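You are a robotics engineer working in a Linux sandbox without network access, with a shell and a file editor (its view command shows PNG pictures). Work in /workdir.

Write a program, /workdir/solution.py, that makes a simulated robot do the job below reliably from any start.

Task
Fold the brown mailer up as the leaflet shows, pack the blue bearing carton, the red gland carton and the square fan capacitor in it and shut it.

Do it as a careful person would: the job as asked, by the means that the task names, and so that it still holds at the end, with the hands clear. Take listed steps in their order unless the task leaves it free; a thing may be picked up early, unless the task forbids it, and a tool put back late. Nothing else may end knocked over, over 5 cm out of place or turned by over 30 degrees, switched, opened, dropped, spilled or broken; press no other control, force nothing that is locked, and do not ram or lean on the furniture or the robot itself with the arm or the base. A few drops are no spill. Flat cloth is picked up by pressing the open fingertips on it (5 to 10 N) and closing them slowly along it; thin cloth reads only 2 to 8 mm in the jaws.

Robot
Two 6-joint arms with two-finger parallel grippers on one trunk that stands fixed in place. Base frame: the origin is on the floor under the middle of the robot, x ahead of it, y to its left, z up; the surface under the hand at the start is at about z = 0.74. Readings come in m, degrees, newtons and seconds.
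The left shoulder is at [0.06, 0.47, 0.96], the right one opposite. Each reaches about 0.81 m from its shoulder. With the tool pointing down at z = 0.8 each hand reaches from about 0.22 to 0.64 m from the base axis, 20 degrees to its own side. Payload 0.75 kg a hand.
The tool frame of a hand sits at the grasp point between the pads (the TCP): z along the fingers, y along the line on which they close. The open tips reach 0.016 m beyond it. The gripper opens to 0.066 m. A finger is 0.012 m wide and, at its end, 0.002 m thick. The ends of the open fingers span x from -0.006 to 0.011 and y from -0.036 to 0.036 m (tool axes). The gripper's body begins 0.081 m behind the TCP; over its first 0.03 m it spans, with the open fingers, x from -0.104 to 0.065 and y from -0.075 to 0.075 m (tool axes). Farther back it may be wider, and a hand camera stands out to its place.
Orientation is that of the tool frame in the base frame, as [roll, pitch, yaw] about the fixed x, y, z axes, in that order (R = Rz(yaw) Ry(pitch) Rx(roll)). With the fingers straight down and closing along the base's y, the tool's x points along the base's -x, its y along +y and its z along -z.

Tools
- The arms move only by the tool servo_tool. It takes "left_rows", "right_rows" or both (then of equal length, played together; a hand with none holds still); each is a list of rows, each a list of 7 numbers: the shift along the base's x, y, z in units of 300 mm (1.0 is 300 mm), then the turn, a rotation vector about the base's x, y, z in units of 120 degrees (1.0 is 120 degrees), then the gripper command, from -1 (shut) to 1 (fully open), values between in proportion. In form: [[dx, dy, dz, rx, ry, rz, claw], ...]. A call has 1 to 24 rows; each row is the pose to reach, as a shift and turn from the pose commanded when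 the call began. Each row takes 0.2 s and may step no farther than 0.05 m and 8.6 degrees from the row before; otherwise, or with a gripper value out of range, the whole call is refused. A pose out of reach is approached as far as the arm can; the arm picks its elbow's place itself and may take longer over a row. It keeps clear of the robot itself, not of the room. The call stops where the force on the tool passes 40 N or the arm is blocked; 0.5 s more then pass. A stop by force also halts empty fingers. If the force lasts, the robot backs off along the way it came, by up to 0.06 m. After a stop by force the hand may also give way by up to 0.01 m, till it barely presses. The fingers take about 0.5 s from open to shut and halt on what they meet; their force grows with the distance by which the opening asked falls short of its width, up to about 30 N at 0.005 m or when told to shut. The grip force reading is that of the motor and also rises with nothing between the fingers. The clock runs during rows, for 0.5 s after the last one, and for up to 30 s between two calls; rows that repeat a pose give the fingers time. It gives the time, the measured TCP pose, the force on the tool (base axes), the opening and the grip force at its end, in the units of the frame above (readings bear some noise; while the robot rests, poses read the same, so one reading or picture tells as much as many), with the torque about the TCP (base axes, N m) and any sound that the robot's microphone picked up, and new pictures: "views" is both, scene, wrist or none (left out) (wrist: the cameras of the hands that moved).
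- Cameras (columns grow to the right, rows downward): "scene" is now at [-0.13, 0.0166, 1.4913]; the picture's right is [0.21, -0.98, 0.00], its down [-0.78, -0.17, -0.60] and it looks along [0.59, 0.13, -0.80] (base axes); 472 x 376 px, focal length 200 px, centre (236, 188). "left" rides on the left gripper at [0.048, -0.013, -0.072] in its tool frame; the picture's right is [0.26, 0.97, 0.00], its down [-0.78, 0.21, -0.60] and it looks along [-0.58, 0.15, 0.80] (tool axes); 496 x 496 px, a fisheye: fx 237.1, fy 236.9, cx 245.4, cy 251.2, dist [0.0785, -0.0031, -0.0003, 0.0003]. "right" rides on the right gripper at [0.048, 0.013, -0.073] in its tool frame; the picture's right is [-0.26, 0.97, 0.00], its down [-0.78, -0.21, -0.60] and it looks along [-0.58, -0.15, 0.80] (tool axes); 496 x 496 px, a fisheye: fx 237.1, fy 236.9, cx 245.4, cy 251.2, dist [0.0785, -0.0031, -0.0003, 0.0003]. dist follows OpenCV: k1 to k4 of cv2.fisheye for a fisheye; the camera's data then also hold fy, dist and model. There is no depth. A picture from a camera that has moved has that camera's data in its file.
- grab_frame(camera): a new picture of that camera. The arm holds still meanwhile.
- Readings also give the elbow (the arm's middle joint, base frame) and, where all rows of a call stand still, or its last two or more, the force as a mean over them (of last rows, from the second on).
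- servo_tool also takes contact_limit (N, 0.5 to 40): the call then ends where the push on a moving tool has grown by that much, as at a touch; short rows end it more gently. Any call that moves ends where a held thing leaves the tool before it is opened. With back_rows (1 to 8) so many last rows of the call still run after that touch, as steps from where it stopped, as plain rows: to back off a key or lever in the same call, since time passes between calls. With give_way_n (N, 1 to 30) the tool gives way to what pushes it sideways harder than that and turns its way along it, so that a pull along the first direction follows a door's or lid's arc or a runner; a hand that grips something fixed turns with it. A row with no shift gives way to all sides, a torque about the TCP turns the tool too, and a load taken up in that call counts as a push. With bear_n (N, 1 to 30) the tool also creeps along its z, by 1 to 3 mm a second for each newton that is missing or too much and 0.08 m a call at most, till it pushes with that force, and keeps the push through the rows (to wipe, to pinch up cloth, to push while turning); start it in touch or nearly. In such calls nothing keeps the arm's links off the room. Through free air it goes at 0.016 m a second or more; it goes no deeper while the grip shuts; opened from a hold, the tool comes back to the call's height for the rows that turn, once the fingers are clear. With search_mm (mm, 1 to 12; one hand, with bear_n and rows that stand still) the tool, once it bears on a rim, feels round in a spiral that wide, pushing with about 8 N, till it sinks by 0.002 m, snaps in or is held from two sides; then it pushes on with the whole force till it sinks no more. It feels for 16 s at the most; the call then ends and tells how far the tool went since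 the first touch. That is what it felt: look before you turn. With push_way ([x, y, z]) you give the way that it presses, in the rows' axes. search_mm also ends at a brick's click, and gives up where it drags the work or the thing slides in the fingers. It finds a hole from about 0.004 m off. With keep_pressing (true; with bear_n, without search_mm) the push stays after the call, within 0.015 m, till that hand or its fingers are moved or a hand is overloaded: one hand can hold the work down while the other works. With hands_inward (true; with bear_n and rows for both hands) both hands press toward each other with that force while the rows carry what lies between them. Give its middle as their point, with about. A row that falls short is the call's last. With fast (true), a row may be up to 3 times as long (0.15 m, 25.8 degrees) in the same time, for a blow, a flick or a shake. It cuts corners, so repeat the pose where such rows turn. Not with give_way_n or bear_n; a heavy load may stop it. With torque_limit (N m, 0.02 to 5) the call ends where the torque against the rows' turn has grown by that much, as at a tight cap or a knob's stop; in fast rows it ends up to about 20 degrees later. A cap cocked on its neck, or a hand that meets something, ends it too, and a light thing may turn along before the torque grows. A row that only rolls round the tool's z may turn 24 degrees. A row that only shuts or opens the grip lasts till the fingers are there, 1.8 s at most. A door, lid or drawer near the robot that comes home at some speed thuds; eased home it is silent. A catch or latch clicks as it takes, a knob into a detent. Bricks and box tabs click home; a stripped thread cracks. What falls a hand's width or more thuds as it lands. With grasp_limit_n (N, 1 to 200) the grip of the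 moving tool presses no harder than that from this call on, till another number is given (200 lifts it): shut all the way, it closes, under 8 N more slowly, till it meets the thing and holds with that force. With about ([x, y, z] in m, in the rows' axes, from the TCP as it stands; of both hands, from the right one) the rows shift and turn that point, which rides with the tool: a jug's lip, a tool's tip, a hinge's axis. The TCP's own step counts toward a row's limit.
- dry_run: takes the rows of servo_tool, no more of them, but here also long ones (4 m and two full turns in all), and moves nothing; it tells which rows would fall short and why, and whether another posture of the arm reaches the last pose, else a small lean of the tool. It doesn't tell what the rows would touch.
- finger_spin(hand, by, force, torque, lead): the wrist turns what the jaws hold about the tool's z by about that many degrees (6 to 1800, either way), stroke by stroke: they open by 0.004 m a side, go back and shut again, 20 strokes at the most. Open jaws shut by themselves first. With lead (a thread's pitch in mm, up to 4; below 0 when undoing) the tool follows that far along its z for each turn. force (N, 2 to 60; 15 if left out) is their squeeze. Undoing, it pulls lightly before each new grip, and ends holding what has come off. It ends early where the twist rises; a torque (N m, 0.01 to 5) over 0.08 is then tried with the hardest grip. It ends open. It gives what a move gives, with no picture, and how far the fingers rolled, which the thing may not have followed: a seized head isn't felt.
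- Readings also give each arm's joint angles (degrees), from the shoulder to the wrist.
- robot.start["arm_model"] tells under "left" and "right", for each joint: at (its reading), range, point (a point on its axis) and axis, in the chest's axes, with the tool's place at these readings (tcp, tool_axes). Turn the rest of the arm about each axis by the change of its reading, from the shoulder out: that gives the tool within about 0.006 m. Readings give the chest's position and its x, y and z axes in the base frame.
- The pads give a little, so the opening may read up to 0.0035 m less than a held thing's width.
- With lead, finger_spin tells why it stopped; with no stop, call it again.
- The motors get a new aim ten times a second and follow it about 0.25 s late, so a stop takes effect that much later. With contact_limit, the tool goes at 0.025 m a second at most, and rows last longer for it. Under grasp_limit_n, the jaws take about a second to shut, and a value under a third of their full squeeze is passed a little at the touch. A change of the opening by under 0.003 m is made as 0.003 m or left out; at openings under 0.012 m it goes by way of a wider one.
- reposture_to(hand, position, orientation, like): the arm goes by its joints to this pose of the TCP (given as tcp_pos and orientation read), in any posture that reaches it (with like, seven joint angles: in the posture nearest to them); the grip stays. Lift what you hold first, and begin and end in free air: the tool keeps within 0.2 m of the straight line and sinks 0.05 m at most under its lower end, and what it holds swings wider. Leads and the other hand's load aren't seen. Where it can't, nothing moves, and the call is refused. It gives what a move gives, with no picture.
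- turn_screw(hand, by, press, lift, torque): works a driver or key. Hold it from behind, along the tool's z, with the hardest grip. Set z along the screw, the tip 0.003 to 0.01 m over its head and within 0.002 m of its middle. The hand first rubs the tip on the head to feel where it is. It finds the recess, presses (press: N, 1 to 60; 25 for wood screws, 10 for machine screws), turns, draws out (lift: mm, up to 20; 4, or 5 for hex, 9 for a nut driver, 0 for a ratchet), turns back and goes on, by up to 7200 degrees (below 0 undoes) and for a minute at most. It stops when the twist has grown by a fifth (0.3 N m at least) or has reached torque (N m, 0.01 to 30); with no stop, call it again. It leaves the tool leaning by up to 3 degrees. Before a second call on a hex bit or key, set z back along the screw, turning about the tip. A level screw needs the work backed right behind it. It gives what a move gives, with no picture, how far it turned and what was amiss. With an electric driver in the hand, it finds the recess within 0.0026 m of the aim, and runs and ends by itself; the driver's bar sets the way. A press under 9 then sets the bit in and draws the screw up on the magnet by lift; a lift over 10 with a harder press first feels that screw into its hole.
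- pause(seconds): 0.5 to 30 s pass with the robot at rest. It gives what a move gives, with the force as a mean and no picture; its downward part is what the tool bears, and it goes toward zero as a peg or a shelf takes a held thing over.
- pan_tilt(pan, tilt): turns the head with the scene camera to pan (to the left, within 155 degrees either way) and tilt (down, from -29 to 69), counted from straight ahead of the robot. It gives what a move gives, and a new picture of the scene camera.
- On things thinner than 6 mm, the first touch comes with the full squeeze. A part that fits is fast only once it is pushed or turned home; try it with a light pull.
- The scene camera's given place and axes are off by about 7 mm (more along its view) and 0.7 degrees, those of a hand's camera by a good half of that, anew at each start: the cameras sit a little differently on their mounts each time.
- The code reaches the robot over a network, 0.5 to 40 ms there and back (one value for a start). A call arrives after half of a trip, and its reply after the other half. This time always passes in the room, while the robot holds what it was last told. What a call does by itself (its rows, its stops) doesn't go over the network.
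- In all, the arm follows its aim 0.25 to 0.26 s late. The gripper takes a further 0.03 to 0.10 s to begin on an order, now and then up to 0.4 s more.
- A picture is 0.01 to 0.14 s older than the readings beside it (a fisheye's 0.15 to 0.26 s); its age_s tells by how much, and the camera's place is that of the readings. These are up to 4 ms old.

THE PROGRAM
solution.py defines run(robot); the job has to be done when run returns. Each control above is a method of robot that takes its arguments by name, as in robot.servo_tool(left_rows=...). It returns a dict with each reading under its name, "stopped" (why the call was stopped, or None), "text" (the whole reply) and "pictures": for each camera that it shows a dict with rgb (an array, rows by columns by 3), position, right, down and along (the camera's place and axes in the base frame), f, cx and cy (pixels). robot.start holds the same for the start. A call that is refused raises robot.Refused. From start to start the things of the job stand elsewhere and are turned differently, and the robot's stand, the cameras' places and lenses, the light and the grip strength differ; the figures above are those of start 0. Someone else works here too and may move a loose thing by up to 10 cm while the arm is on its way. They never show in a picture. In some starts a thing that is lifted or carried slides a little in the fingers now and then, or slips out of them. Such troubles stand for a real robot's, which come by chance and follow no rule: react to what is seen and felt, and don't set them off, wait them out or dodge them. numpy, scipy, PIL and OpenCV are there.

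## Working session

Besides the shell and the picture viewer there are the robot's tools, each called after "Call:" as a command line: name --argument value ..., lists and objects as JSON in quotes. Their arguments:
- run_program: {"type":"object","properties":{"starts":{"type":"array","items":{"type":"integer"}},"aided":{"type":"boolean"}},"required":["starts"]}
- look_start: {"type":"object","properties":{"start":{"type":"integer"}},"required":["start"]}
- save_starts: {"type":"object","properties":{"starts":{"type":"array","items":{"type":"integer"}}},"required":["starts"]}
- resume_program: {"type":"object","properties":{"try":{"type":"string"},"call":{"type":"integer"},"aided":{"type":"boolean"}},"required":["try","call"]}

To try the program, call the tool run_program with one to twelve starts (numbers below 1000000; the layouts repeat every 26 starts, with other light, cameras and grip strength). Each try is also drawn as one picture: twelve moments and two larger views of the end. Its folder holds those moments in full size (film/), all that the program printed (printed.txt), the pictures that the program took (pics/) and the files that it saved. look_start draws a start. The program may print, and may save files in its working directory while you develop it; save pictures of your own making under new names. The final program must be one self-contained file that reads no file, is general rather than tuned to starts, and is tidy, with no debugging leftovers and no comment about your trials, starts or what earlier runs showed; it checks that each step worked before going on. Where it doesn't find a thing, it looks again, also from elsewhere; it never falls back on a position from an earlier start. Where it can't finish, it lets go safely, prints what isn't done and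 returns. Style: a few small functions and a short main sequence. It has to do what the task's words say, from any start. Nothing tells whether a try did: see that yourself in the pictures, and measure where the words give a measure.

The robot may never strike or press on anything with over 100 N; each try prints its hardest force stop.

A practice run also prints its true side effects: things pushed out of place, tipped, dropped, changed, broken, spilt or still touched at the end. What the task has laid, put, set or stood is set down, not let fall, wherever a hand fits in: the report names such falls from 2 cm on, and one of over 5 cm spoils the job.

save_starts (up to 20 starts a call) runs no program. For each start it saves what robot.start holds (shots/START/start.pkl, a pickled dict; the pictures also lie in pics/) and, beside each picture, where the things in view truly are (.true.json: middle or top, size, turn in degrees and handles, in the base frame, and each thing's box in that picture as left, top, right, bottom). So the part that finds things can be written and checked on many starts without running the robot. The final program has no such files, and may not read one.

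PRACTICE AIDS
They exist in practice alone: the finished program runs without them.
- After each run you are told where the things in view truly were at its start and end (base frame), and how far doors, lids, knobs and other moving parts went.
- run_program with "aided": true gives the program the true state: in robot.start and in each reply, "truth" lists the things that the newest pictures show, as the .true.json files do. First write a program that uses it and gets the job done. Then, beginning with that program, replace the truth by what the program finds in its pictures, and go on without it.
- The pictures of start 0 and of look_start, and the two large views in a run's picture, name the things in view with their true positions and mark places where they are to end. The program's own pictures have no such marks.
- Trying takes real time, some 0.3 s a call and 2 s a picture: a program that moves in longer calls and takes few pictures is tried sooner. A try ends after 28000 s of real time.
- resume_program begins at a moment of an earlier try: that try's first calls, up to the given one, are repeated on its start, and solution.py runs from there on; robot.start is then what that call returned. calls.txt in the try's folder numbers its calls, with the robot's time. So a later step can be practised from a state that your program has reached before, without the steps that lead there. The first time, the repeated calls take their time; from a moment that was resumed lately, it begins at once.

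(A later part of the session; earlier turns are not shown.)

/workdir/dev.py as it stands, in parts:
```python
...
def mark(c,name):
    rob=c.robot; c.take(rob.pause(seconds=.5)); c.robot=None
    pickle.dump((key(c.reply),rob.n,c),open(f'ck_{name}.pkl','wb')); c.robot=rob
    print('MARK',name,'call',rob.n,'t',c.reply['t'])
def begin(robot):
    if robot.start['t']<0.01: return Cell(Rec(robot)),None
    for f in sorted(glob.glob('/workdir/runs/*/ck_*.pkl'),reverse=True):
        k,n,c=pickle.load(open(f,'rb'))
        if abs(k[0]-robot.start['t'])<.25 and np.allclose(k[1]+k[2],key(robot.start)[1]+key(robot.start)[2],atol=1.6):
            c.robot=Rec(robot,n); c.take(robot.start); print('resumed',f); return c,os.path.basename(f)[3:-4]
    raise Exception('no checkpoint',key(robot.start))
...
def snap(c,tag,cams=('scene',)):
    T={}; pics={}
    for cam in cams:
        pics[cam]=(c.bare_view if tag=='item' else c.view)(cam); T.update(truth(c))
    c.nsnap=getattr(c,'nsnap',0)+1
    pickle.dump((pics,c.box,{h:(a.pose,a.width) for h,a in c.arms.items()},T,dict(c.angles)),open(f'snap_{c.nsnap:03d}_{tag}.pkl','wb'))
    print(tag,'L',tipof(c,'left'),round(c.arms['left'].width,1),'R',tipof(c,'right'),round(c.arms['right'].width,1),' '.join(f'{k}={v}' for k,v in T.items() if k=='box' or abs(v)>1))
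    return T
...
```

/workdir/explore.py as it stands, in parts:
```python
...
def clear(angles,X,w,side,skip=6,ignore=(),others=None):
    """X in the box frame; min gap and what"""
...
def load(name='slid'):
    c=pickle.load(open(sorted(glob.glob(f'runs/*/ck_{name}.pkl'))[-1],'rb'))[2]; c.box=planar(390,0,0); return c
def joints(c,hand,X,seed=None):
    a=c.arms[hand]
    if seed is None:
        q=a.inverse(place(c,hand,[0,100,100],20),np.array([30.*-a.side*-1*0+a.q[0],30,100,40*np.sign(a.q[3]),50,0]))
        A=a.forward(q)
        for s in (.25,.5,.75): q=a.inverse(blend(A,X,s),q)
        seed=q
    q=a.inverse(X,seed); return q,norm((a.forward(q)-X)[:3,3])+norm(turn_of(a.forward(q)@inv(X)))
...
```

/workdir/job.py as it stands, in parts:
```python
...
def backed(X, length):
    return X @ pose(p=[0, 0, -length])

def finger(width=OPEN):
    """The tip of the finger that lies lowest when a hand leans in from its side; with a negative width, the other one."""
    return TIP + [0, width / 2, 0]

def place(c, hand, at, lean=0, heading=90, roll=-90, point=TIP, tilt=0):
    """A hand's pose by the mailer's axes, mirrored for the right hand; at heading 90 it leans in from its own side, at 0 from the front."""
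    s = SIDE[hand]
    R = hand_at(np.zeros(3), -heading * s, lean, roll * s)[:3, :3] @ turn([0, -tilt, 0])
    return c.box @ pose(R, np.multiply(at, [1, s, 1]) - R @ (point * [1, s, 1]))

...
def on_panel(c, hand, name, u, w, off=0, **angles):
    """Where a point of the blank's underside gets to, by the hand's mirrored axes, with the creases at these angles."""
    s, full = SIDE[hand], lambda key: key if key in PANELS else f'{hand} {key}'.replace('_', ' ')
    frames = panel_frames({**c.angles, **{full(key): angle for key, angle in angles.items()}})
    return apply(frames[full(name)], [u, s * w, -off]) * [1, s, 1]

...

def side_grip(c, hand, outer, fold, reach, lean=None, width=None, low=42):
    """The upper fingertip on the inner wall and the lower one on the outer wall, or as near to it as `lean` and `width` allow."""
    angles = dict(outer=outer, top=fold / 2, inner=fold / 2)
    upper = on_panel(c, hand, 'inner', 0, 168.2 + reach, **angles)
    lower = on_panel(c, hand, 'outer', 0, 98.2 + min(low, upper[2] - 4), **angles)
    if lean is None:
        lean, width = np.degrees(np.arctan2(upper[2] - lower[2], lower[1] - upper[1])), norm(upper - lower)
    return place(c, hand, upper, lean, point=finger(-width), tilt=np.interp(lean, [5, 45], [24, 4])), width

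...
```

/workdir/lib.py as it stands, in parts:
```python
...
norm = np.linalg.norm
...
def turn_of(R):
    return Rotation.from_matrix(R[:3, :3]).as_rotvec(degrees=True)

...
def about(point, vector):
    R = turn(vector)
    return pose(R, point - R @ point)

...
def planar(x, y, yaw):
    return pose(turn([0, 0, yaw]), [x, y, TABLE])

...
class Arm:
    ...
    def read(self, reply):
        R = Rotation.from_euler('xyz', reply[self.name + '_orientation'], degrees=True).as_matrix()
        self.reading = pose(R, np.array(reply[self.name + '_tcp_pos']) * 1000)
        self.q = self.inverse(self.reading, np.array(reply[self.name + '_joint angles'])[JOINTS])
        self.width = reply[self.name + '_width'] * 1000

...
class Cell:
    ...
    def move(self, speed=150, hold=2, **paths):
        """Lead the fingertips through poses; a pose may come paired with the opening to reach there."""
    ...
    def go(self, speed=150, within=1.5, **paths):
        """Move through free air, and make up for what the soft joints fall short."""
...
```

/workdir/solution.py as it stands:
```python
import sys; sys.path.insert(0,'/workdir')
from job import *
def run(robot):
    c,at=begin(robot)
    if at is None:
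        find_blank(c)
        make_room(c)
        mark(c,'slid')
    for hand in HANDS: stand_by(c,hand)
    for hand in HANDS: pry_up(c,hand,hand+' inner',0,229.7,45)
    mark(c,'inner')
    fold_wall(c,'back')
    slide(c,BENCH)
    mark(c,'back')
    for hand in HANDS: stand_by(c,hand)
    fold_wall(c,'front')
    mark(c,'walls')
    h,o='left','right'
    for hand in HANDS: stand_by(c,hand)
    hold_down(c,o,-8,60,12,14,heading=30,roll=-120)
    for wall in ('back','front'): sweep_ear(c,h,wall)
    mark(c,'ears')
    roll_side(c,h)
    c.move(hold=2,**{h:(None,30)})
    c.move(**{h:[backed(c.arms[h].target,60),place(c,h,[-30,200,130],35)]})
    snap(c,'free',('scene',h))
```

```bash
cd /workdir && cat dev.py fake.py show.py explore.py; ls runs | tail -5; ls runs/028_start25; tail -60 runs/028_start25/printed.txt | cut -c1-220
```

```text
import pickle, glob, os, numpy as np
from lib import *
np.set_printoptions(suppress=True,precision=1,linewidth=200)
class Rec:
    """wraps the robot: counts calls, keeps a log"""
    def __init__(s,robot,n=0): s._r=robot; s.n=n; s.start=robot.start; s.Refused=robot.Refused; s.log=[]; s.truth=None
    def __getattr__(s,k):
        f=getattr(s._r,k)
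        def g(**a):
            r=f(**a); s.n+=1
            if r.get('truth'): s.truth=r['truth']
            return r
        return g
def key(r): return (round(r['t'],1),tuple(r['left_joint angles']),tuple(r['right_joint angles']))
def mark(c,name):
    rob=c.robot; c.take(rob.pause(seconds=.5)); c.robot=None
    pickle.dump((key(c.reply),rob.n,c),open(f'ck_{name}.pkl','wb')); c.robot=rob
    print('MARK',name,'call',rob.n,'t',c.reply['t'])
def begin(robot):
    if robot.start['t']<0.01: return Cell(Rec(robot)),None
    for f in sorted(glob.glob('/workdir/runs/*/ck_*.pkl'),reverse=True):
        k,n,c=pickle.load(open(f,'rb'))
        if abs(k[0]-robot.start['t'])<.25 and np.allclose(k[1]+k[2],key(robot.start)[1]+key(robot.start)[2],atol=1.6):
            c.robot=Rec(robot,n); c.take(robot.start); print('resumed',f); return c,os.path.basename(f)[3:-4]
    raise Exception('no checkpoint',key(robot.start))
SH={'brown mailer ':'','left ':'L','right ':'R',' wall':'',' ear':'E','lid wing':'wing',' flap':'','wall ':''}
def truth(c):
    out={}
    for t in c.robot.truth or []:
        n=t['name']
        if 'now' in t:
            for a,b in SH.items(): n=n.replace(a,b)
            out[n]=t['now']
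        elif n=='brown mailer': out['box']=(t['centre'],t['yaw']+90,t['tilt'])
    return out
def tipof(c,h): return apply(inv(c.box)@c.arms[h].pose,TIP)
def snap(c,tag,cams=('scene',)):
    T={}; pics={}
    for cam in cams:
        pics[cam]=(c.bare_view if tag=='item' else c.view)(cam); T.update(truth(c))
    c.nsnap=getattr(c,'nsnap',0)+1
    pickle.dump((pics,c.box,{h:(a.pose,a.width) for h,a in c.arms.items()},T,dict(c.angles)),open(f'snap_{c.nsnap:03d}_{tag}.pkl','wb'))
    print(tag,'L',tipof(c,'left'),round(c.arms['left'].width,1),'R',tipof(c,'right'),round(c.arms['right'].width,1),' '.join(f'{k}={v}' for k,v in T.items() if k=='box' or abs(v)>1))
    return T
_take=Cell.take
def take(self,reply):
    _take(self,reply)
    odd=[l[:150] for l in reply['text'].split('\n') if 'out of reach' in l or l.startswith('stopped') or 'sound' in l or 'hear' in l]
    if odd: print('   !!',reply['t'],odd)
Cell.take=take
_look=Cell.look
def short(n):
    for a,b in SH.items(): n=n.replace(a,b)
    return n
def look(c,*a,**k):
    d=_look(c,*a,**k); T=truth(c); b=T.pop('box',None)
    e=np.r_[c.box[:2,3]-np.array(b[0][:2])*1000,yaw_of(c.box)-b[1]] if b else ''
    say('look',*[h[0] for h in (a[0] if a else ())],'n',getattr(c,'count',0),'moved',d,np.r_[c.box[:2,3],yaw_of(c.box)],'err',e,' '.join(f'{short(n)}={v:.0f}/{T.get(short(n),"?")}' for n,v in c.angles.items() if abs(v-T.get(short(n),v))>3))
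    return d
Cell.look=look
def item_truth(c,name):
    for t in c.robot.truth or []:
        if t['name']==name: return np.r_[np.array(t['centre'])*1000,t['yaw'],t['tilt']]
"""offline kinematic check of solution.run from a checkpoint"""
import sys,pickle,glob,numpy as np,lib,dev
from lib import *
def boxpts(x,y,z,n=4): return np.stack(np.meshgrid(np.linspace(*x,n),np.linspace(*y,2*n),np.linspace(*z,n)),-1).reshape(-1,3)
def parts(w,side):
    F=[]
    for s in (1,-1):
        sec=np.array([[16,-2,8,0,2],[-20,-15,16,3.6,19],[-40,-22,24,5.6,25],[-55,-27,30,6,27],[-72,-27,30,6,28]],float)
        for z in np.arange(16,-73,-4):
            x0,x1,y0,y1=[np.interp(-z,-sec[:,0],sec[:,k]) for k in (1,2,3,4)]
            F+=[[x,s*(y+w/2),z] for x in np.linspace(x0,x1,4) for y in (y0,y1)]
    return {'finger':np.array(F),'rail':boxpts((-38,30),(-76,76),(-103,-72),6),'fish':boxpts((30,66),(-13*side-18,-13*side+18),(-92,-70)),
            'd405':np.vstack([boxpts((-113,-60),(-22,22),(-135,-94)),boxpts((-60,-38),(-22,22),(-115,-95))]),'wrist':boxpts((-37,37),(-30,30),(-230,-103),5)}
def panel_gap(P,name):
    q=OUTLINES[name]; near=np.flatnonzero(abs(P[:,2]-1.5)<25)
    if not len(near): return 99
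    d=np.array([-cv2.pointPolygonTest(q,(float(P[i,0]),float(P[i,1])),True) for i in near])
    return np.hypot(np.maximum(d,0),np.maximum(abs(P[near,2]-1.5)-1.5,0)).min()
def gaps(box,angles,X,w,side,skip=0):
    out={}; F=panel_frames(angles)
    for k,P in parts(w,side).items():
        P=P[P[:,2]<16-skip]
        for n in PANELS:
            g=panel_gap(apply(inv(box@F[n])@X,P),n)
            if g<8: out[k+'/'+n]=round(g)
    return out
class FakeRobot:
    n=0; truth=[dict(name='brown mailer',centre=0,yaw=0,tilt=0)]
    def pause(s,**k): return None
def install(c,verbose=False):
    from scipy.spatial import cKDTree
    st={'t':0}
    def commands(self,arm,steps,hold):
        out=[]
        for X,grip in steps:
            q=arm.inverse(X,arm.aim+arm.offsets,8)-arm.offsets
            out.append((X,grip,q,abs(q-arm.aim).max())); arm.aim,arm.grip=q,grip
        return out
    def play(self,cmds):
        import traceback
        fr=[f for f in traceback.extract_stack() if f.filename.endswith(('job.py','solution.py'))][-1]
        warn={}
        def note(k,v,lo=True):
            warn[k]=round(float((min if lo else max)(warn.get(k,v),v)))
        for i in range(len(next(iter(cmds.values())))):
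            st['t']+=.2; pts={}
            for h,a in self.arms.items():
                if h in cmds:
                    X,g,q,dq=cmds[h][i]; a.q=q; a.width=(g if self.squeeze>10 or g>0 else 62); e=norm((a.pose-X)[:3,3])+norm(turn_of(a.pose@inv(X)))
                    if e>1: note(h[0]+' IK',e,0)
                    if abs(q[4])<12: note(h[0]+' q6',abs(q[4]))
                    if dq>14: note(h[0]+' dq',dq,0)
                    m=np.minimum(q-a.limits[:,0],a.limits[:,1]-q)
                    if m.min()<4: note(h[0]+f' lim{m.argmin()}',m.min())
                pts[h]={k:apply(a.pose,P) for k,P in parts(a.width,a.side).items()}
                if h in cmds:
                    for k,P in pts[h].items():
                        if k!='finger' and P[:,2].min()<TABLE+9: note(h[0]+' table '+k,P[:,2].min()-TABLE)
                        d=np.hypot(np.maximum(P[:,0]-170,0),np.maximum(P[:,2]-830,0)).min()
                        if d<15: note(h[0]+' plate '+k,d)
                    if verbose:
                        for k,g in gaps(self.box,self.angles,a.pose,a.width,a.side,25).items(): note(h[0]+' '+k,g)
            d=cKDTree(np.vstack(list(pts['left'].values()))).query(np.vstack(list(pts['right'].values())))[0].min()
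            if d<25: note('hands',d)
        if warn: print(f'  {fr.name}:{fr.lineno}',warn)
        return True
    def jump(self,name,X,flip=False):
        a=self.arms[name]; q=a.inverse(X,a.q+a.offsets)
        if flip: q=np.r_[q[:3], q[3] % 360 - 180, -q[4], q[5] % 360 - 180]
        a.aim=a.q=a.inverse(X,q)-a.offsets; print('jump',name,a.q)
    def look(self,cams=(),free=(),search={}):
        for k,v in search.items(): self.angles[k]=v[-2] if v[-1]>60 else v[len(v)//2]
        return 0
    Cell.commands,Cell.play,Cell.jump,Cell.look=commands,play,jump,look
    Cell.go=lambda self,speed=150,within=1.5,**p:self.move(speed,**p)
    Cell.take=lambda self,r:None
    Cell.push=lambda self,speed=0,most=0,within=0,**k:(self.move(**k),{})[1]
    dev.snap=lambda *a,**k:{}
    dev.mark=lambda c,n:print('MARK',n,round(st['t']))
    dev.say=lib.say=lambda *a:None
    c.robot=FakeRobot()
    for a in c.arms.values(): a.q=a.aim
if __name__=='__main__':
    f=sorted(glob.glob(f'runs/*/ck_{sys.argv[1]}.pkl'))[-1]; c=pickle.load(open(f,'rb'))[2]
    install(c,'-v' in sys.argv)
    if '-b' in sys.argv: c.box=planar(*eval(sys.argv[sys.argv.index('-b')+1]))
    dev.begin=lambda r:(c,sys.argv[1])
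    import solution; solution.run(c.robot)
import sys,glob,pickle,numpy as np,cv2
from PIL import Image
from lib import *
def wire(im,pic,cam,box,ang,k):
    F=panel_frames(ang)
    for n,q in OUTLINES.items():
        for a,b in zip(q,np.roll(q,-1,0)):
            Q=np.c_[np.linspace(a,b,8),np.full(8,1.5)]
            cv2.polylines(im,[(((project(pic,apply(inv(cam)@box@F[n],Q))+.5)*k-.5)*16).astype(np.int32)],False,(255,0,255),1,cv2.LINE_AA,4)
def show(run,sel=None,cols=4,size=400,cams=None,out='v/a.png'):
    ims=[]
    for f in sorted(glob.glob(f'runs/{run}*/snap_*.pkl')):
        n=int(f.split('snap_')[1][:3])
        if sel and n not in sel: continue
        pics,box,arms,T,ang=pickle.load(open(f,'rb'))
        for cam,(pic,C) in pics.items():
            if cams and cam not in cams: continue
            im=np.clip(pic['rgb'],0,255).astype(np.uint8)
            if cam=='scene':
                x,y=project(pic,apply(inv(C)@box,[30,0,40])).astype(int); r=int(pic['f']*.3)
                im=cv2.copyMakeBorder(im,200,200,200,200,0)[y-r+200:y+r+200,x-r+200:x+r+200]
            else: im=im[::-1,::-1]
            im=cv2.resize(np.ascontiguousarray(im),(size,size),interpolation=cv2.INTER_CUBIC if im.shape[0]<size else cv2.INTER_AREA)
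            cv2.putText(im,f.split('snap_')[1][:-4]+' '+cam[0],(2,12),0,.45,(255,255,0)); ims.append(im)
    ims+=[np.zeros_like(ims[0])]*(-len(ims)%cols)
    Image.fromarray(np.vstack([np.hstack(ims[i:i+cols]) for i in range(0,len(ims),cols)])).save(out)
if __name__=='__main__':
    a=sys.argv+[None]*5
    show(a[1],eval(a[2]) if a[2] else None,int(a[3] or 4),int(a[4] or 400),a[5])
"""clearance search for hand orientations"""
import pickle,glob,numpy as np,cv2
from job import *
from fake import parts
from scipy.spatial import cKDTree
from scipy.ndimage import distance_transform_edt
DT={}
for n,q in OUTLINES.items():
    m=np.ones((800,800),np.uint8); cv2.fillPoly(m,[np.round((q+400)[:,::-1]*16).astype(np.int32)],0,shift=4); DT[n]=distance_transform_edt(m)
def dense(w,side):
    P=parts(w,side); out={}
    from fake import boxpts
    P['rail']=boxpts((-38,30),(-76,76),(-103,-72),12); P['d405']=np.vstack([boxpts((-113,-60),(-22,22),(-135,-94),7),boxpts((-60,-38),(-22,22),(-115,-95))]); P['fish']=boxpts((30,66),(-13*side-18,-13*side+18),(-92,-70),6)
    return P
_c={}
def clear(angles,X,w,side,skip=6,ignore=(),others=None):
    """X in the box frame; min gap and what"""
    k=(round(w),side)
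    if k not in _c:
        P=dense(w,side); _c[k]=(np.vstack(list(P.values())),np.concatenate([[n]*len(p) for n,p in P.items()]))
    P,lab=_c[k]; m=P[:,2]<=16-skip; P=apply(X,P[m]); lab=lab[m]; F=panel_frames(angles); best=(99,'')
    nf=lab!='finger'
    d=P[nf,2]; i=d.argmin()
    if d[i]<best[0]: best=(d[i],lab[nf][i]+'/table')
    for n in PANELS:
        sel=nf if n in ignore or (angles.get(n,0)==0 and abs(F[n][2,2]-1)<1e-6) else slice(None)
        Q=apply(inv(F[n]),P[sel]); ij=np.clip(np.round(Q[:,:2]+400).astype(int),0,799)
        d=np.hypot(DT[n][ij[:,0],ij[:,1]],np.maximum(abs(Q[:,2]-1.5)-1.5,0)); i=d.argmin()
        if d[i]<best[0]: best=(d[i],lab[sel][i]+'/'+n)
    if others is not None:
        d=others.query(P)[0]; i=d.argmin()
        if d[i]<best[0]: best=(d[i],lab[i]+'/hand')
    return round(float(best[0])),str(best[1])
def load(name='slid'):
    c=pickle.load(open(sorted(glob.glob(f'runs/*/ck_{name}.pkl'))[-1],'rb'))[2]; c.box=planar(390,0,0); return c
def joints(c,hand,X,seed=None):
    a=c.arms[hand]
    if seed is None:
        q=a.inverse(place(c,hand,[0,100,100],20),np.array([30.*-a.side*-1*0+a.q[0],30,100,40*np.sign(a.q[3]),50,0]))
        A=a.forward(q)
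        for s in (.25,.5,.75): q=a.inverse(blend(A,X,s),q)
        seed=q
    q=a.inverse(X,seed); return q,norm((a.forward(q)-X)[:3,3])+norm(turn_of(a.forward(q)@inv(X)))
def cloud(c,hand,X,w): return cKDTree(apply(inv(c.box)@X,np.vstack(list(dense(w,SIDE[hand]).values()))))
024_start12
025_start12
026_start12
027_start25
028_start25
calls.txt
ck_back.pkl
ck_backpried.pkl
ck_ears.pkl
ck_frontpried.pkl
ck_inner.pkl
ck_walls.pkl
film
film.png
pics
printed.txt
snap_003_fork.pkl
snap_004_pinch.pkl
snap_005_press.pkl
snap_006_free.pkl
snap_007_fork.pkl
snap_008_pinch.pkl
snap_009_press.pkl
snap_010_free.pkl
snap_011_2.pkl
snap_012_4.pkl
snap_013_5.pkl
snap_014_6.pkl
snap_015_7.pkl
snap_016_8.pkl
snap_017_9.pkl
snap_018_10.pkl
snap_019_11.pkl
snap_020_shut.pkl
snap_021_free.pkl
solution.py
resumed /workdir/runs/027_start25/ck_slid.pkl
look l n 128 moved 2.7 [308.2   1.    0.9] err [ 1.2  2.  -1.1] 
shut 64.0 [  0.7 165.5   3.1] [  0.9 229.5   1.2]
tipped 61.7 [  1.4 164.8   5.2] [  1.6 210.5  46.6] [-3.1, 13.3, 21.9]
look r n 115 moved 2.6 [309.1   2.5   1.4] err [ 2.1  2.5 -0.6] Linner=20/16.5
shut 64.0 [  2.2 165.5   3.6] [  2.  229.5   1.7]
tipped 61.7 [  1.3 165.7   4.2] [  0.8 211.5  45.4] [-1.1, -11.8, 20.9]
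MARK inner call 158 t 187.4
look l n 94 moved 1.5 [309.3   1.4   1.2] err [ 3.3  3.4 -0.8] Linner=20/16.5 Rinner=20/14.5
shut 61.7 [80.  86.2  3.8] [ 78.7 147.8   1.5]
tipped 58.1 [79.8 86.2  5.3] [ 77.8 136.8  33.8] [-0.8, 13.2, 22.3]
look r n 93 moved 3.1 [308.2  -0.7   1.6] err [ 1.2  2.3 -0.4] Linner=20/16.5 Rinner=20/14.5
shut 60.7 [80.7 86.1  3.9] [ 79.4 146.7   1.3]
tipped 56.8 [79.2 87.5  4.6] [ 78.1 136.9  32.6] [0.8, -12.0, 18.9]
MARK backpried call 195 t 239.3
look l r n 388 moved 3.9 [310.4   2.2   1.8] err [ 2.4  2.2 -0.2] Linner=20/16.5 Rinner=20/14.5
fork L [ 99.1 112.8  18.8] 15.8 R [  99.8 -108.8   21.1] 16.5 box=([0.313, -0.009, 0.752], 1.0, 4) RbackE=27.6 LbackE=26.4 Linner=16.5
pinch L [100.  102.4  10.2] 8.9 R [ 102.  -101.9    9.6] 11.6 box=([0.314, -0.017, 0.748], 2.0, 4) LbackE=28.2 RbackE=36.8 Rwing=3.9 Lwing=2.7 Louter=3.7 Linner=16.5
{'left': array([-2.2, -0.2, -9.2]), 'right': array([-1.2,  1. ,  1.3])}
press L [ 21.9 103.3  31.7] 3.6 R [  20.9 -104.2   21.2] 6.3 box=([0.302, -0.015, 0.742], 4.0, 0) LbackE=-31.7 RbackE=-41.8 Rwing=1.2 Linner=16.5 Lwing=1.4 Rinner=14.5 back=149.4
look l r n 333 moved 20.5 [310.8 -16.7   0.7] err [ 1.8 -4.7 -0.3] Linner=20/16.4 Rinner=20/14.4
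free L [ 57.1 187.2  80.2] 24.1 R [  63.4 -146.1   80.4] 24.4 box=([0.309, -0.012, 0.742], 1.0, 0) Rwing=1.2 RbackE=-8.2 Lwing=1.3 LbackE=-4.9 Linner=16.4 Rinner=14.4
look l r n 58 moved 11.1 [311.6  -5.8   0.8] err [ 2.6  6.2 -0.2] Linner=20/16.4 Rinner=20/14.4
look l r n 201 moved 9.2 [383.1  -5.6  -0.2] err [ 3.1  1.4 -0.2] Linner=20/16.4 Rinner=20/14.4 back=82/78.1
MARK back call 249 t 312.0
look l n 103 moved 1.3 [383.   -4.8  -0.5] err [ 3.   2.2 -0.5] Linner=20/16.4 Rinner=20/14.4
shut 63.0 [-77.2  83.5   3.9] [-76.9 146.5   2.3]
tipped 59.7 [-76.6  82.9   5. ] [-76.8 134.3  35.5] [-3.4, 13.8, 19.4]
look r n 66 moved 1.4 [382.9  -5.7  -0.1] err [ 2.9  1.3 -0.1] Linner=20/16.4 Rinner=20/14.4
shut 61.4 [-80.8  84.8   3.6] [-80.7 146.1   2. ]
tipped 58.4 [-80.9  84.5   4. ] [-80.9 134.9  33.5] [-7.2, -18.0, 23.1]
MARK frontpried call 289 t 367.2
look l r n 322 moved 3.1 [384.6  -3.5   0.1] err [3.6 1.5 0.1] Linner=20/16.4 Rinner=20/14.4 LfrontE=18/14.7
fork L [-99.5 106.   21.2] 16.2 R [ -96.9 -109.6   20.5] 16.2 box=([0.384, -0.003, 0.748], 0.0, 6) RfrontE=23.3 LfrontE=27.8 Rinner=14.4 Linner=16.4 RbackE=-8.2 LbackE=-5.0
pinch L [-99.9  98.6   8.1] 2.0 R [ -97.7 -101.     8.5] 2.6 box=([0.385, -0.005, 0.743], 0.0, 1) RfrontE=44.2 LfrontE=43.7 Router=1.1 Rinner=14.4 Linner=16.4 RbackE=-8.3 LbackE=-5.0
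{'left': array([ 0.9,  3.4, -3.8]), 'right': array([-0.7, -1.2, -3.9])}
press L [-20.9  99.3  26.9] 2.6 R [ -19.2 -101.5   27. ] 2.6 box=([0.383, -0.004, 0.741], 2.0, 0) RfrontE=-37.7 LfrontE=-37.2 LbackE=-5.0 Rinner=14.4 Linner=16.4 RbackE=-8.3 front=150.5
look l r n 278 moved 2.2 [382.6  -2.8   0.1] err [1.6 2.2 0.1] Linner=20/16.4 Rinner=20/14.4
free L [-57.9 157.   95.8] 24.1 R [ -58.3 -160.9   90.9] 24.1 box=([0.381, -0.005, 0.741], 0.0, 0) RfrontE=-4.3 LfrontE=-3.8 Rinner=14.4 Linner=16.4 LbackE=-5.0 RbackE=-8.3 Lwing=1.3
MARK walls call 323 t 414.4
MARK ears call 344 t 450.8
2 L [ -0.6 180.   76. ] 0.0 R [ -6.4 -58.6   4. ] 0.0 box=([0.381, -0.005, 0.741], 0.0, 0) Linner=32.9 Ltop=9.6 RfrontE=-4.3 front=77.8 RbackE=-8.3 Louter=25.7 back=73.9 LbackE=67.6 LfrontE=70.3
4 L [ -0.6 135.9  80.5] 49.8 R [ -6.4 -58.6   4. ] 0.0 box=([0.381, -0.005, 0.741], 0.0, 0) Linner=30.0 Ltop=8.2 Louter=66.1 RfrontE=-4.3 LbackE=80.1 LfrontE=81.4 front=74.9 RbackE=-8.3 back=71.8 Lwing=1.2
5 L [ -0.6 100.3  75.7] 53.1 R [ -6.4 -58.6   4. ] 0.0 box=([0.381, -0.005, 0.741], 0.0, 0) Ltop=7.9 Linner=29.8 Louter=90.0 LfrontE=89.5 LbackE=89.5 RfrontE=-4.3 front=74.9 Lwing=1.2 RbackE=-8.3 back=71.8
6 L [-1.  80.3 58.9] 53.1 R [ -6.4 -58.6   4. ] 0.0 box=([0.381, -0.005, 0.741], 0.0, 0) Ltop=39.3 Linner=43.9 Louter=94.3 LfrontE=106.1 LbackE=103.6 RfrontE=-4.3 front=75.0 RbackE=-8.3 back=71.9
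7 L [-1.1 78.6 50.7] 44.6 R [ -6.4 -58.6   4. ] 0.0 box=([0.381, -0.005, 0.741], 0.0, 0) Ltop=49.8 Linner=63.7 Louter=91.0 LfrontE=96.2 LbackE=97.4 RfrontE=-4.3 front=75.0 RbackE=-8.3 back=72.0
8 L [ 0.3 80.  44.4] 36.3 R [ -6.4 -58.6   4. ] 0.0 box=([0.381, -0.005, 0.741], 0.0, 0) Ltop=40.3 Linner=91.5 Louter=92.6 LfrontE=99.4 LbackE=98.8 RfrontE=-4.3 front=75.1 RbackE=-8.3 back=72.2
9 L [ 0.4 84.  42.8] 30.0 R [ -6.2 -58.6   4. ] 0.0 box=([0.381, -0.005, 0.741], 0.0, 0) Ltop=33.8 Linner=105.9 Louter=91.1 LfrontE=94.0 LbackE=93.9 RfrontE=-4.3 front=75.0 RbackE=-8.3 back=72.2
10 L [ 0.7 86.7 43.1] 27.4 R [ -6.2 -58.6   4. ] 0.0 box=([0.381, -0.005, 0.741], 0.0, 0) Ltop=32.4 Linner=109.8 Louter=89.3 LfrontE=89.3 LbackE=89.2 RfrontE=-4.3 front=74.9 RbackE=-8.3 back=72.4
11 L [ 0.7 87.6 43.6] 26.4 R [ -6.2 -58.6   4. ] 0.0 box=([0.381, -0.005, 0.741], 0.0, 0) Ltop=31.8 Linner=110.4 Louter=89.3 LfrontE=89.3 LbackE=89.2 RfrontE=-4.3 front=75.0 RbackE=-8.3 back=72.6
shut L [ 0.8 87.8 43.6] 26.1 R [ -6.2 -58.5   4. ] 0.0 box=([0.381, -0.005, 0.741], 0.0, 0) Ltop=31.7 Linner=110.9 Louter=89.3 LfrontE=89.3 LbackE=89.3 RfrontE=-4.3 front=75.0 RbackE=-8.3 back=72.9
free L [-31.9 200.5 134. ] 29.7 R [ -6.6 -57.8   4.2] 0.0 box=([0.38, -0.004, 0.741], 0.0, 0) RfrontE=-4.4 front=75.0 RbackE=-8.3 back=73.1 Linner=63.9 Ltop=24.0 Rinner=14.4
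```

```bash
cd /workdir && sed -n 296,348p lib.py; python3 show.py 028 "[14,15,16,17,19,21]" 4 420 ""; ls start0/pics; cat start0/pics/*true* 2>/dev/null | head -50
```

```text
BODY = np.array([[30, 76, -72], [30, -76, -72], [-38, 76, -72], [-38, -76, -72], [66, 0, -70], [-113, 22, -94], [-113, -22, -94]])
FINGER = np.array([[[-2, 0, 16], [8, 0, 16], [8, 2, 16], [-2, 2, 16]], [[-27, 6, -50], [26, 6, -50], [26, 30, -50], [-27, 30, -50]]])
LEANS = (0, 12, -12, 25, -25, 38)

def finger_edges(width):
    """Points on the outline of both fingers as the hand's camera sees it, with tangents and outward ways."""
    out = []
    for s in (1, -1):
        a, b, inner, heel, outer, core = (np.array([x, s * (y + width / 2), z]) for x, y, z in (
            (8, 0, 16), (-1.8, 0, 16), (-23.5, 6, -44.5), (8, 2.1, 16), (16.2, 19.6, -24.5), (2, 4, 0)))
        for p, q, steps in ((a, b, np.linspace(.25, .75, 5)), (b, inner, np.linspace(.08, .9, 14)), (heel, outer, np.linspace(.08, .8, 14))):
            out += [[p + t * (q - p), unit(q - p), (p + t * (q - p) - core) * .1] for t in steps]
    return np.array(out).transpose(1, 0, 2)

class Arm:
    load = borne = np.zeros(3)
    contact = TIP

    def __init__(self, name, start):
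        self.name, self.side = name, SIDE[name]
        model, chest = start['arm_model'][name], np.array(start['chest position'])
        self.zero, self.limits = np.array(model['at'])[JOINTS], np.array(model['range'])[JOINTS]
        self.points, self.axes = (np.array(model['point'])[JOINTS] + chest) * 1000, unit(np.array(model['axis'])[JOINTS])
        self.tool = pose(Rotation.from_matrix(np.array(model['tool_axes']).T).as_matrix(), (model['tcp'] + chest) * 1000)
        self.offsets, self.bias, self.grip = np.zeros(6), np.array([0, -1., 0, 0, 0, 0]), OPEN
        self.read(start)
        self.mount = inv(self.reading) @ stated_camera(start['pictures'][name])
        self.mount[:3, 3] = 48.3, -12.8 * self.side, -73
        self.command, self.aim, self.trail = self.reading, self.q, np.zeros(6)

    def forward(self, q, jacobian=False):
        T, points, axes = np.eye(4), [], []
        for point, axis, angle in zip(self.points, self.axes, q - self.zero):
            points.append(apply(T, point))
            axes.append(T[:3, :3] @ axis)
            T = T @ about(point, axis * angle)
        T = T @ self.tool
        if jacobian:
            return T, np.vstack([np.transpose(axes), np.radians(np.cross(axes, T[:3, 3] - points).T)])
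        return T

    def inverse(self, X, q, spare=0):
        weights = np.array([3, 3, 3, 1, 1, 1])
        for _ in range(25):
            T, J = self.forward(q, True)
            e, J = np.r_[turn_of(X[:3, :3] @ T[:3, :3].T), X[:3, 3] - T[:3, 3]] * weights, J * weights[:, None]
            if abs(e).max() < .01:
                break
            step = np.linalg.solve(J.T @ J + .01 * np.eye(6), J.T @ e)
            q = q + step * min(1, 15 / abs(step).max())
            q[:5] = np.clip(q[:5], *self.limits[:5].T)
        return np.r_[q[:5], np.clip(q[5], *self.limits[5] + [spare, -spare])]

000_left.json
000_left.png
000_right.json
000_right.png
000_scene.json
000_scene.png
```

View /workdir/v/a.png

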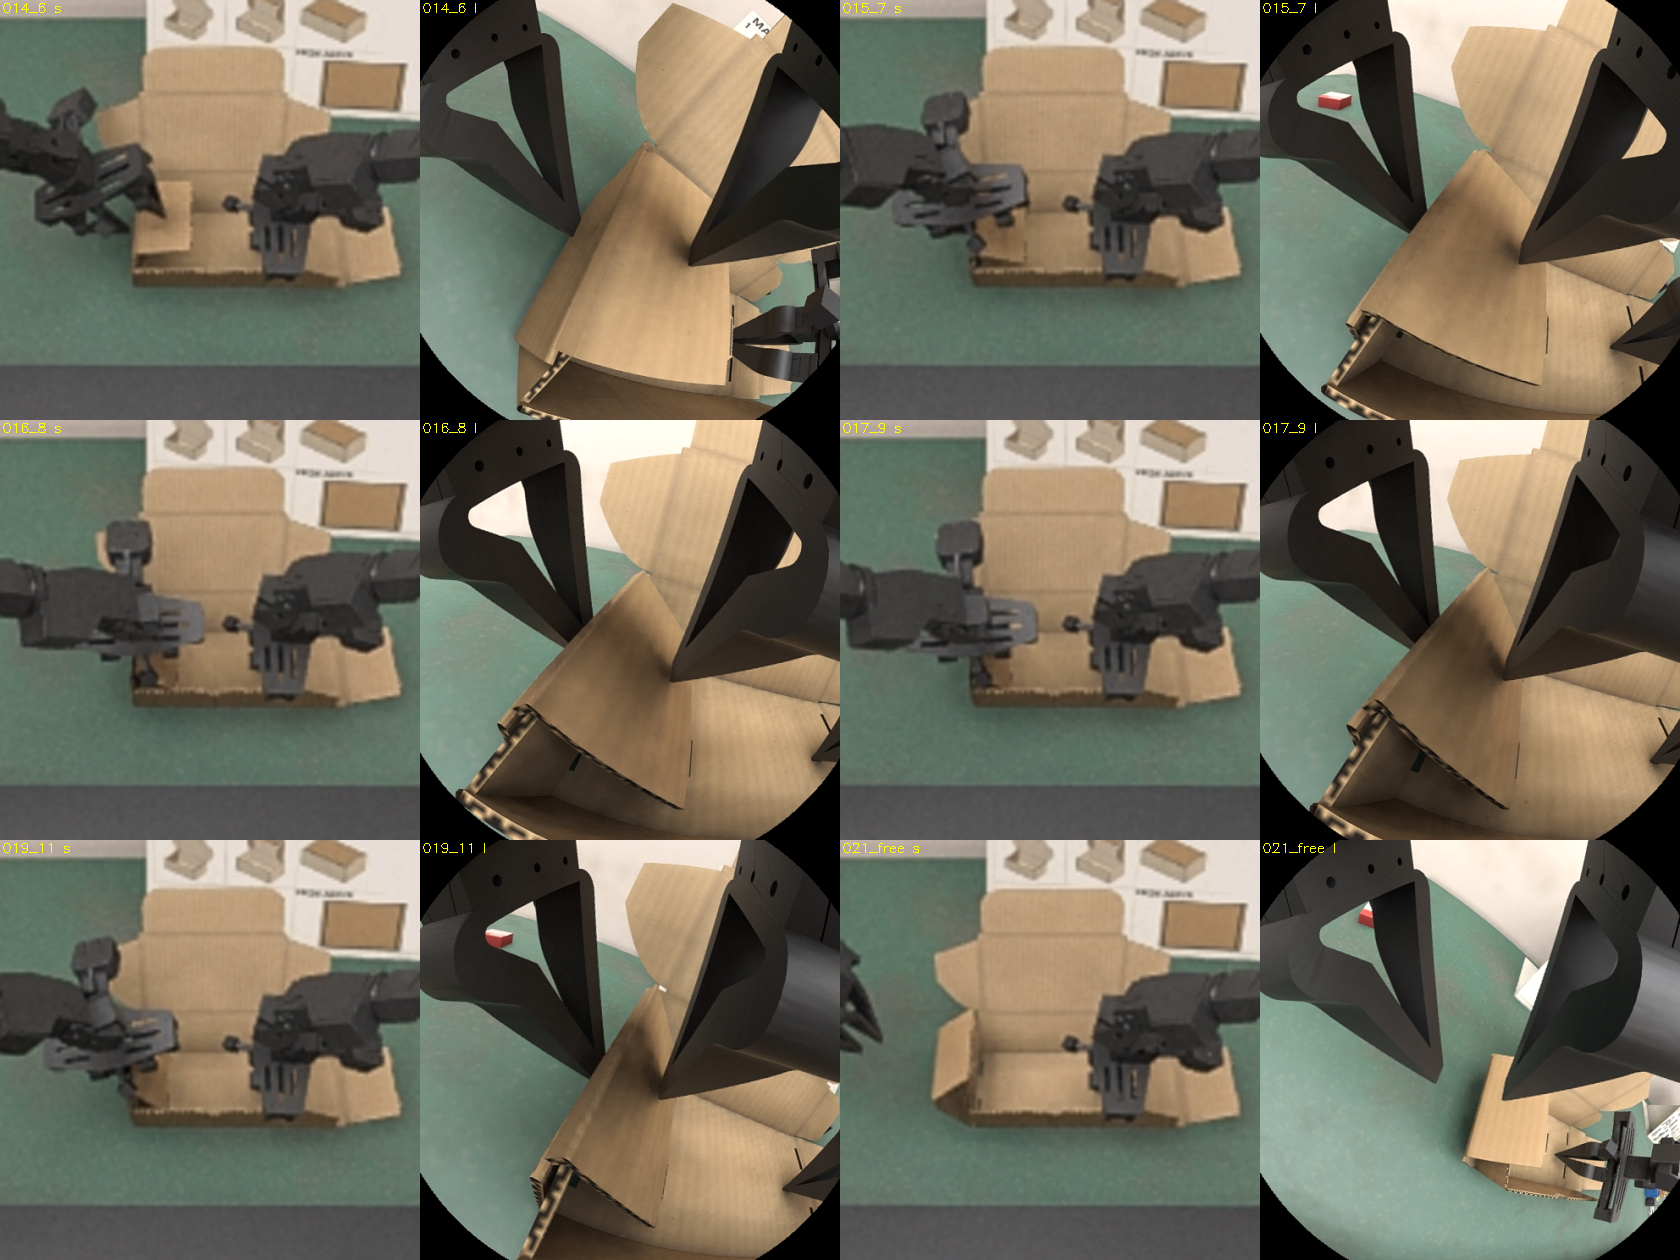

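```bash
cd /workdir && python3 - <<'E'
s=open('job.py').read()
i=s.index('def side_grip')
s=s[:i]+'''def side_grip(c, hand, outer, fold, reach, lean=None, width=None, low=23):
    """The upper fingertip on the inner wall and the lower one on the outer wall, or as near to it as `lean` and `width` allow."""
    angles = dict(outer=outer, top=fold / 2, inner=fold / 2)
    upper = on_panel(c, hand, 'inner', 0, 168.2 + reach, **angles)
    lower = on_panel(c, hand, 'outer', 0, 96.7 + low, **angles)
    if lean is None:
        lean, width = np.degrees(np.arctan2(upper[2] - lower[2], lower[1] - upper[1])), norm(upper - lower)
    return place(c, hand, upper, lean, point=finger(-width), tilt=np.interp(lean, [5, 45], [24, 4])), width

def side_path(c, hand):
    return [side_grip(c, hand, *a) for a in (
        (0, 4, 50, 45, 0), (8, 20, 44, 45, 0), (30, 30, 40, 47, 0), (45, 36, 34, 49, 20), (60, 44, 28, 52, 56), (80, 60, 26, 54, 62),
        (91, 90, 29), (91, 112, 32), (91, 135, 35), (91, 155, 38), (90, 170, 40), (90, 180, 42))]

def roll_side(c, hand):
    c.move(**{hand: (place(c, hand, [0, 245, 60], 45), 0)})
    c.go(**{hand: place(c, hand, [0, 240, 7], 45)})
    for k, p in enumerate(side_path(c, hand)):
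        c.move(60, **{hand: p})
        if k > 4: snap(c, str(k), ('scene', hand))
    c.move(hold=4, **{hand: (None, 0)})
    snap(c, 'shut', ('scene', hand))
'''
open('job.py','w').write(s)
open('solution.py','w').write('''import sys; sys.path.insert(0,'/workdir')
from job import *
def run(robot):
    c,at=begin(robot)
    h,o='left','right'
    roll_side(c,h)
    mark(c,'pinched')
    c.move(hold=2,**{h:(None,30)})
    c.move(**{h:[backed(c.arms[h].target,60),place(c,h,[-30,200,130],35)]})
    snap(c,'free',('scene',h))
''')
E
python3 fake.py ears -v
```

```text
  roll_side:342 {'l finger/left front ear': 7, 'l d405/left wing': 6}
  roll_side:342 {'l finger/left back ear': 6, 'l finger/left front ear': 3, 'l d405/left wing': 0, 'l dq': 16}
  roll_side:342 {'l dq': 21, 'l finger/left back ear': 6, 'l finger/left front ear': 0, 'l d405/left wing': 6}
  roll_side:342 {'l finger/left front ear': 0}
  roll_side:342 {'l finger/left front ear': 0, 'hands': 23}
  roll_side:344 {'l finger/left front ear': 0, 'hands': 23}
MARK pinched 8
  run:8 {'l finger/left front ear': 0, 'hands': 23}
```

```bash
cd /workdir && cat > t9.py <<'E'
from explore import *
c=load('ears'); c.box=planar(390,0,0)
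c.angles.update({'back':75,'front':75})
import job
for t in (4,7,10):
  q=None
  for X,w in side_path(c,'left'):
    X=X@about(TIP,[0,-(t-4),0]) if turn_of(X)[0] else X
    q,e=joints(c,'left',X,q)
    print(t,q,round(e,1),round(w),clear({'back':75,'front':75},inv(c.box)@X,w,1,ignore=[n for n in PANELS if 'ear' in n or 'inner' in n]))
E
python3 t9.py
```

```text
4 [ 17.3  34.5 123.1  88.9  40.8 -61.6] 0.0 0 (11, 'rail/table')
4 [ 19.2  29.7 123.3  85.   40.3 -54.3] 0.0 0 (39, 'rail/table')
4 [ 22.7  24.5 121.9  82.1  40.7 -45.2] 0.0 0 (75, 'rail/table')
4 [ 24.9  25.  120.5  85.   41.  -45.3] 0.0 20 (75, 'finger/left wing')
4 [ 26.3  28.5 119.4  91.8  42.4 -50.9] 0.0 56 (61, 'rail/table')
4 [ 30.8  32.  115.6  97.3  41.6 -52. ] 0.0 62 (46, 'd405/left wing')
4 [ 34.3  35.5 111.7  98.8  38.5 -50.8] 0.0 60 (19, 'd405/left wing')
4 [ 38.2  33.3 109.1  82.   27.9 -32.3] 0.0 51 (3, 'd405/left wing')
4 [ 43.9  31.7 107.7  50.6  16.7   1. ] 0.0 39 (5, 'd405/left wing')
4 [ 49.5  32.2 104.6  -4.   18.   55.8] 0.0 27 (18, 'd405/left wing')
4 [ 53.4  33.6 101.8 -25.9  26.   76.8] 0.0 17 (24, 'fish/front')
4 [ 57.4  37.8  94.  -33.   41.6  80.6] 0.0 10 (19, 'fish/front')
7 [ 18.   33.9 125.5  95.7  39.3 -67.4] 0.0 0 (9, 'rail/table')
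7 [ 19.9  28.9 125.6  91.5  38.2 -59.7] 0.0 0 (37, 'rail/table')
7 [ 23.6  23.5 124.2  87.8  38.1 -49.9] 0.0 0 (74, 'rail/table')
7 [ 25.8  24.  122.8  90.7  38.4 -49.9] 0.0 20 (76, 'rail/table')
7 [ 27.2  27.6 121.7  97.8  40.2 -55.7] 0.0 56 (60, 'rail/table')
7 [ 31.8  31.2 117.8 103.6  39.5 -57. ] 0.0 62 (48, 'rail/left inner')
7 [ 35.4  34.7 113.8 105.5  36.5 -56.3] 0.0 60 (24, 'd405/left wing')
7 [ 39.3  32.5 111.2  89.2  24.7 -38.5] 0.0 51 (8, 'd405/left wing')
7 [ 45.2  31.2 109.4  53.3  12.3  -0.9] 0.0 39 (13, 'd405/left wing')
7 [ 50.8  31.9 106.2 -15.7  15.5  68.3] 0.0 27 (26, 'fish/left front ear')
7 [ 54.6  33.4 103.3 -34.9  24.8  86.3] 0.0 17 (22, 'fish/front')
7 [ 58.5  37.6  95.6 -38.5  40.6  86.3] 0.0 10 (17, 'fish/front')
10 [ 18.8  33.3 127.7 103.1  38.3 -73.6] 0.0 0 (8, 'rail/table')
10 [ 20.8  28.2 127.8  98.7  36.6 -65.8] 0.0 0 (36, 'rail/table')
10 [ 24.5  22.6 126.4  94.4  35.8 -55.3] 0.0 0 (72, 'rail/table')
10 [ 26.8  23.2 124.9  97.3  36.2 -55.2] 0.0 20 (74, 'rail/table')
10 [ 28.3  26.8 123.8 104.5  38.4 -61.1] 0.0 56 (59, 'rail/table')
10 [ 32.9  30.4 119.8 110.5  37.9 -62.5] 0.0 62 (47, 'rail/left inner')
10 [ 36.6  34.  115.8 112.9  34.8 -62.3] 0.0 60 (29, 'd405/left wing')
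10 [ 40.5  31.9 113.1  98.3  21.9 -46.4] 0.0 51 (13, 'd405/left wing')
10 [ 46.4  30.8 111.1  58.2   8.   -4.8] 0.0 39 (21, 'd405/left wing')
10 [ 52.1  31.7 107.6 -31.1  14.   84.4] 0.0 27 (24, 'fish/left front ear')
10 [ 55.8  33.4 104.6 -44.4  24.4  96.4] 0.0 17 (19, 'fish/front')
10 [ 59.6  37.5  97.  -44.2  40.   92.2] 0.0 10 (14, 'finger/front')
```

Call:
resume_program --try "028_start25" --call 344 --aided true

```text
start 25: the program ran to its end; ended at 483 s after 39 calls; force stops 0; side effects: spares box is still touched; picture: runs/029_start25/film.png
truly, at the start (base frame, m): brown mailer middle [0.243, 0.058, 0.741], turned -94.0 degrees; blue bearing carton middle [0.4, 0.296, 0.748], turned 110.0 degrees; brown mailer inside top [0.247, 0.058, 0.743], turned -94.0 degrees; red gland carton middle [0.571, 0.367, 0.749], turned 108.0 degrees; square fan capacitor middle [0.488, -0.165, 0.748], turned -101.0 degrees; brown mailer right back ear middle [0.321, -0.068, 0.741], turned to 0.0 degrees (shut 90.0, open 0.0); brown mailer right outer wall middle [0.234, -0.072, 0.741], turned to -0.0 degrees (shut 90.0, open 0.0); brown mailer right wall top middle [0.231, -0.107, 0.741], turned to 0.0 degrees (shut 90.0, open 0.0); brown mailer back wall middle [0.331, 0.052, 0.741], turned to -0.0 degrees (shut 90.0, open 0.0); brown mailer right inner wall middle [0.229, -0.141, 0.741], turned to 0.0 degrees (shut 90.0, open 0.0); brown mailer right lid wing middle [0.409, -0.064, 0.741], turned to 0.0 degrees (shut 90.0, open 0.0); brown mailer right front ear middle [0.148, -0.056, 0.741], turned to -0.0 degrees (shut 90.0, open 0.0); brown mailer left inner wall middle [0.256, 0.257, 0.741], turned to 0.0 degrees (shut 90.0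, open 0.0); brown mailer lid middle [0.417, 0.046, 0.741], turned to -0.0 degrees (shut 90.0, open 0.0); brown mailer front wall middle [0.155, 0.064, 0.741], turned to -0.0 degrees (shut 90.0, open 0.0); brown mailer left wall top middle [0.254, 0.222, 0.741], turned to 0.0 degrees (shut 90.0, open 0.0)
truly, at the end (base frame, m): brown mailer middle [0.376, -0.004, 0.741], turned -86.0 degrees; blue bearing carton middle [0.398, 0.44, 0.748], turned 112.0 degrees; brown mailer inside top [0.38, -0.004, 0.743], turned -86.0 degrees; red gland carton middle [0.571, 0.367, 0.749], turned 108.0 degrees; square fan capacitor middle [0.488, -0.165, 0.748], turned -101.0 degrees; brown mailer right outer wall middle [0.385, -0.134, 0.742], turned to 0.4 degrees (shut 90.0, open 0.0); brown mailer front wall middle [0.311, -0.008, 0.771], turned to 73.4 degrees (shut 90.0, open 0.0); brown mailer right front ear middle [0.317, -0.128, 0.77], turned to -4.6 degrees (shut 90.0, open 0.0); brown mailer back wall middle [0.443, 0.0, 0.772], turned to 71.4 degrees (shut 90.0, open 0.0); brown mailer right back ear middle [0.453, -0.119, 0.769], turned to -8.4 degrees (shut 90.0, open 0.0); brown mailer right wall top middle [0.387, -0.169, 0.742], turned to 0.2 degrees (shut 90.0, open 0.0); brown mailer left inner wall middle [0.369, 0.116, 0.816], turned to 63.7 degrees (shut 90.0, open 0.0); brown mailer left wall top middle [0.367, 0.137, 0.792], turned to 24.2 degrees (shut 90.0, open 0.0); brown mailer right inner wall middle [0.389, -0.202, 0.75], turned to 14.4 degrees (shut 90.0, open 0.0); brown mailer left lid wing middle [0.463, 0.112, 0.854], turned to 1.2 degrees (shut 90.0, open 0.0); brown mailer right lid wing middle [0.477, -0.108, 0.854], turned to 1.0 degrees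 (shut 90.0, open 0.0)
truly, parts that move: brown mailer right back ear turns from 90 (shut) to 0 (open) degrees: 0 at the start, -41.8 to 37 on the way, -8.4 at the end; brown mailer right outer wall turns from 90 (shut) to 0 (open) degrees: -0 at the start, -1.3 to 0.9 on the way, 0.4 at the end; brown mailer right wall top turns from 90 (shut) to 0 (open) degrees: 0 at the start, 0 to 6.8 on the way, 0.2 at the end; brown mailer back wall turns from 90 (shut) to 0 (open) degrees: -0 at the start, -0.1 to 149.7 on the way, 71.4 at the end; brown mailer right inner wall turns from 90 (shut) to 0 (open) degrees: 0 at the start, 0 to 39.7 on the way, 14.4 at the end; brown mailer right lid wing turns from 90 (shut) to 0 (open) degrees: 0 at the start, 0 to 3.9 on the way, 1 at the end; brown mailer right front ear turns from 90 (shut) to 0 (open) degrees: -0 at the start, -38.8 to 43.2 on the way, -4.6 at the end; brown mailer left inner wall turns from 90 (shut) to 0 (open) degrees: 0 at the start, 0 to 109.3 on the way, 63.7 at the end
resumed /workdir/runs/028_start25/ck_ears.pkl
5 L [  0.9 107.   63.5] 62.0 R [ -6.2 -58.1   4. ] 0.0 box=([0.381, -0.009, 0.741], 1.0, 0) Ltop=7.2 Linner=30.6 Louter=85.6 LbackE=87.7 LfrontE=87.9 front=72.9 RfrontE=-4.5 back=70.2 RbackE=-8.3 Lwing=1.2
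6 L [ 2.  81.6 50.1] 59.7 R [ -6.2 -58.1   3.9] 0.0 box=([0.381, -0.009, 0.741], 1.0, 0) Ltop=32.7 Louter=95.9 Linner=44.3 LbackE=107.4 LfrontE=109.3 front=72.8 RfrontE=-4.5 back=70.3 RbackE=-8.3 Lwing=1.2
7 L [ 1.9 79.8 46.9] 51.2 R [ -6.2 -58.1   3.9] 0.0 box=([0.381, -0.009, 0.741], 1.0, 0) Ltop=50.4 Louter=92.8 Linner=51.1 LbackE=102.7 LfrontE=101.9 front=72.7 RfrontE=-4.5 back=70.4 RbackE=-8.3 Lwing=1.2
8 L [ 1.9 78.9 43.8] 40.3 R [ -6.2 -58.1   3.9] 0.0 box=([0.381, -0.009, 0.741], 1.0, 0) Ltop=44.0 Louter=91.3 Linner=79.0 LbackE=96.8 LfrontE=96.6 front=72.7 RfrontE=-4.5 back=70.2 RbackE=-8.3
9 L [ 3.  80.7 43.4] 30.4 R [ -6.1 -58.2   3.9] 0.0 box=([0.381, -0.009, 0.741], 1.0, 0) Ltop=34.1 Linner=101.7 Louter=91.0 LfrontE=94.1 LbackE=94.1 front=72.8 RfrontE=-4.5 back=70.2 RbackE=-8.3
10 L [ 3.3 81.1 45. ] 28.1 R [ -6.  -58.1   3.9] 0.0 box=([0.381, -0.009, 0.741], 1.0, 0) Ltop=31.6 Linner=106.8 Louter=90.3 LfrontE=91.8 LbackE=91.8 front=72.8 RfrontE=-4.5 back=70.3 RbackE=-8.3
11 L [ 3.7 81.5 47. ] 27.7 R [ -6.  -58.1   3.9] 0.0 box=([0.381, -0.009, 0.741], 1.0, 0) Ltop=31.4 Linner=109.0 Louter=89.3 LfrontE=89.3 LbackE=89.2 front=72.9 RfrontE=-4.5 back=70.6 RbackE=-8.3
shut L [ 3.8 81.6 47. ] 27.7 R [ -6.  -58.1   3.8] 0.0 box=([0.381, -0.009, 0.741], 1.0, 0) Ltop=31.3 Linner=109.2 Louter=89.3 LfrontE=89.3 LbackE=89.2 front=73.1 RfrontE=-4.5 back=70.8 RbackE=-8.3
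MARK pinched call 378 t 476.9
   !! 479.9 ['stopped in row 3 (left hand): the held thing left the tool; the commanded pose is now the measured one']
free L [-29.9 198.9 134.1] 28.7 R [ -8.6 -55.    4.3] 0.0 box=([0.376, -0.004, 0.741], 4.0, 0) front=73.4 RfrontE=-4.6 back=71.4 RbackE=-8.4 Linner=63.7 Ltop=24.2 Rinner=14.4 Lwing=1.2
```

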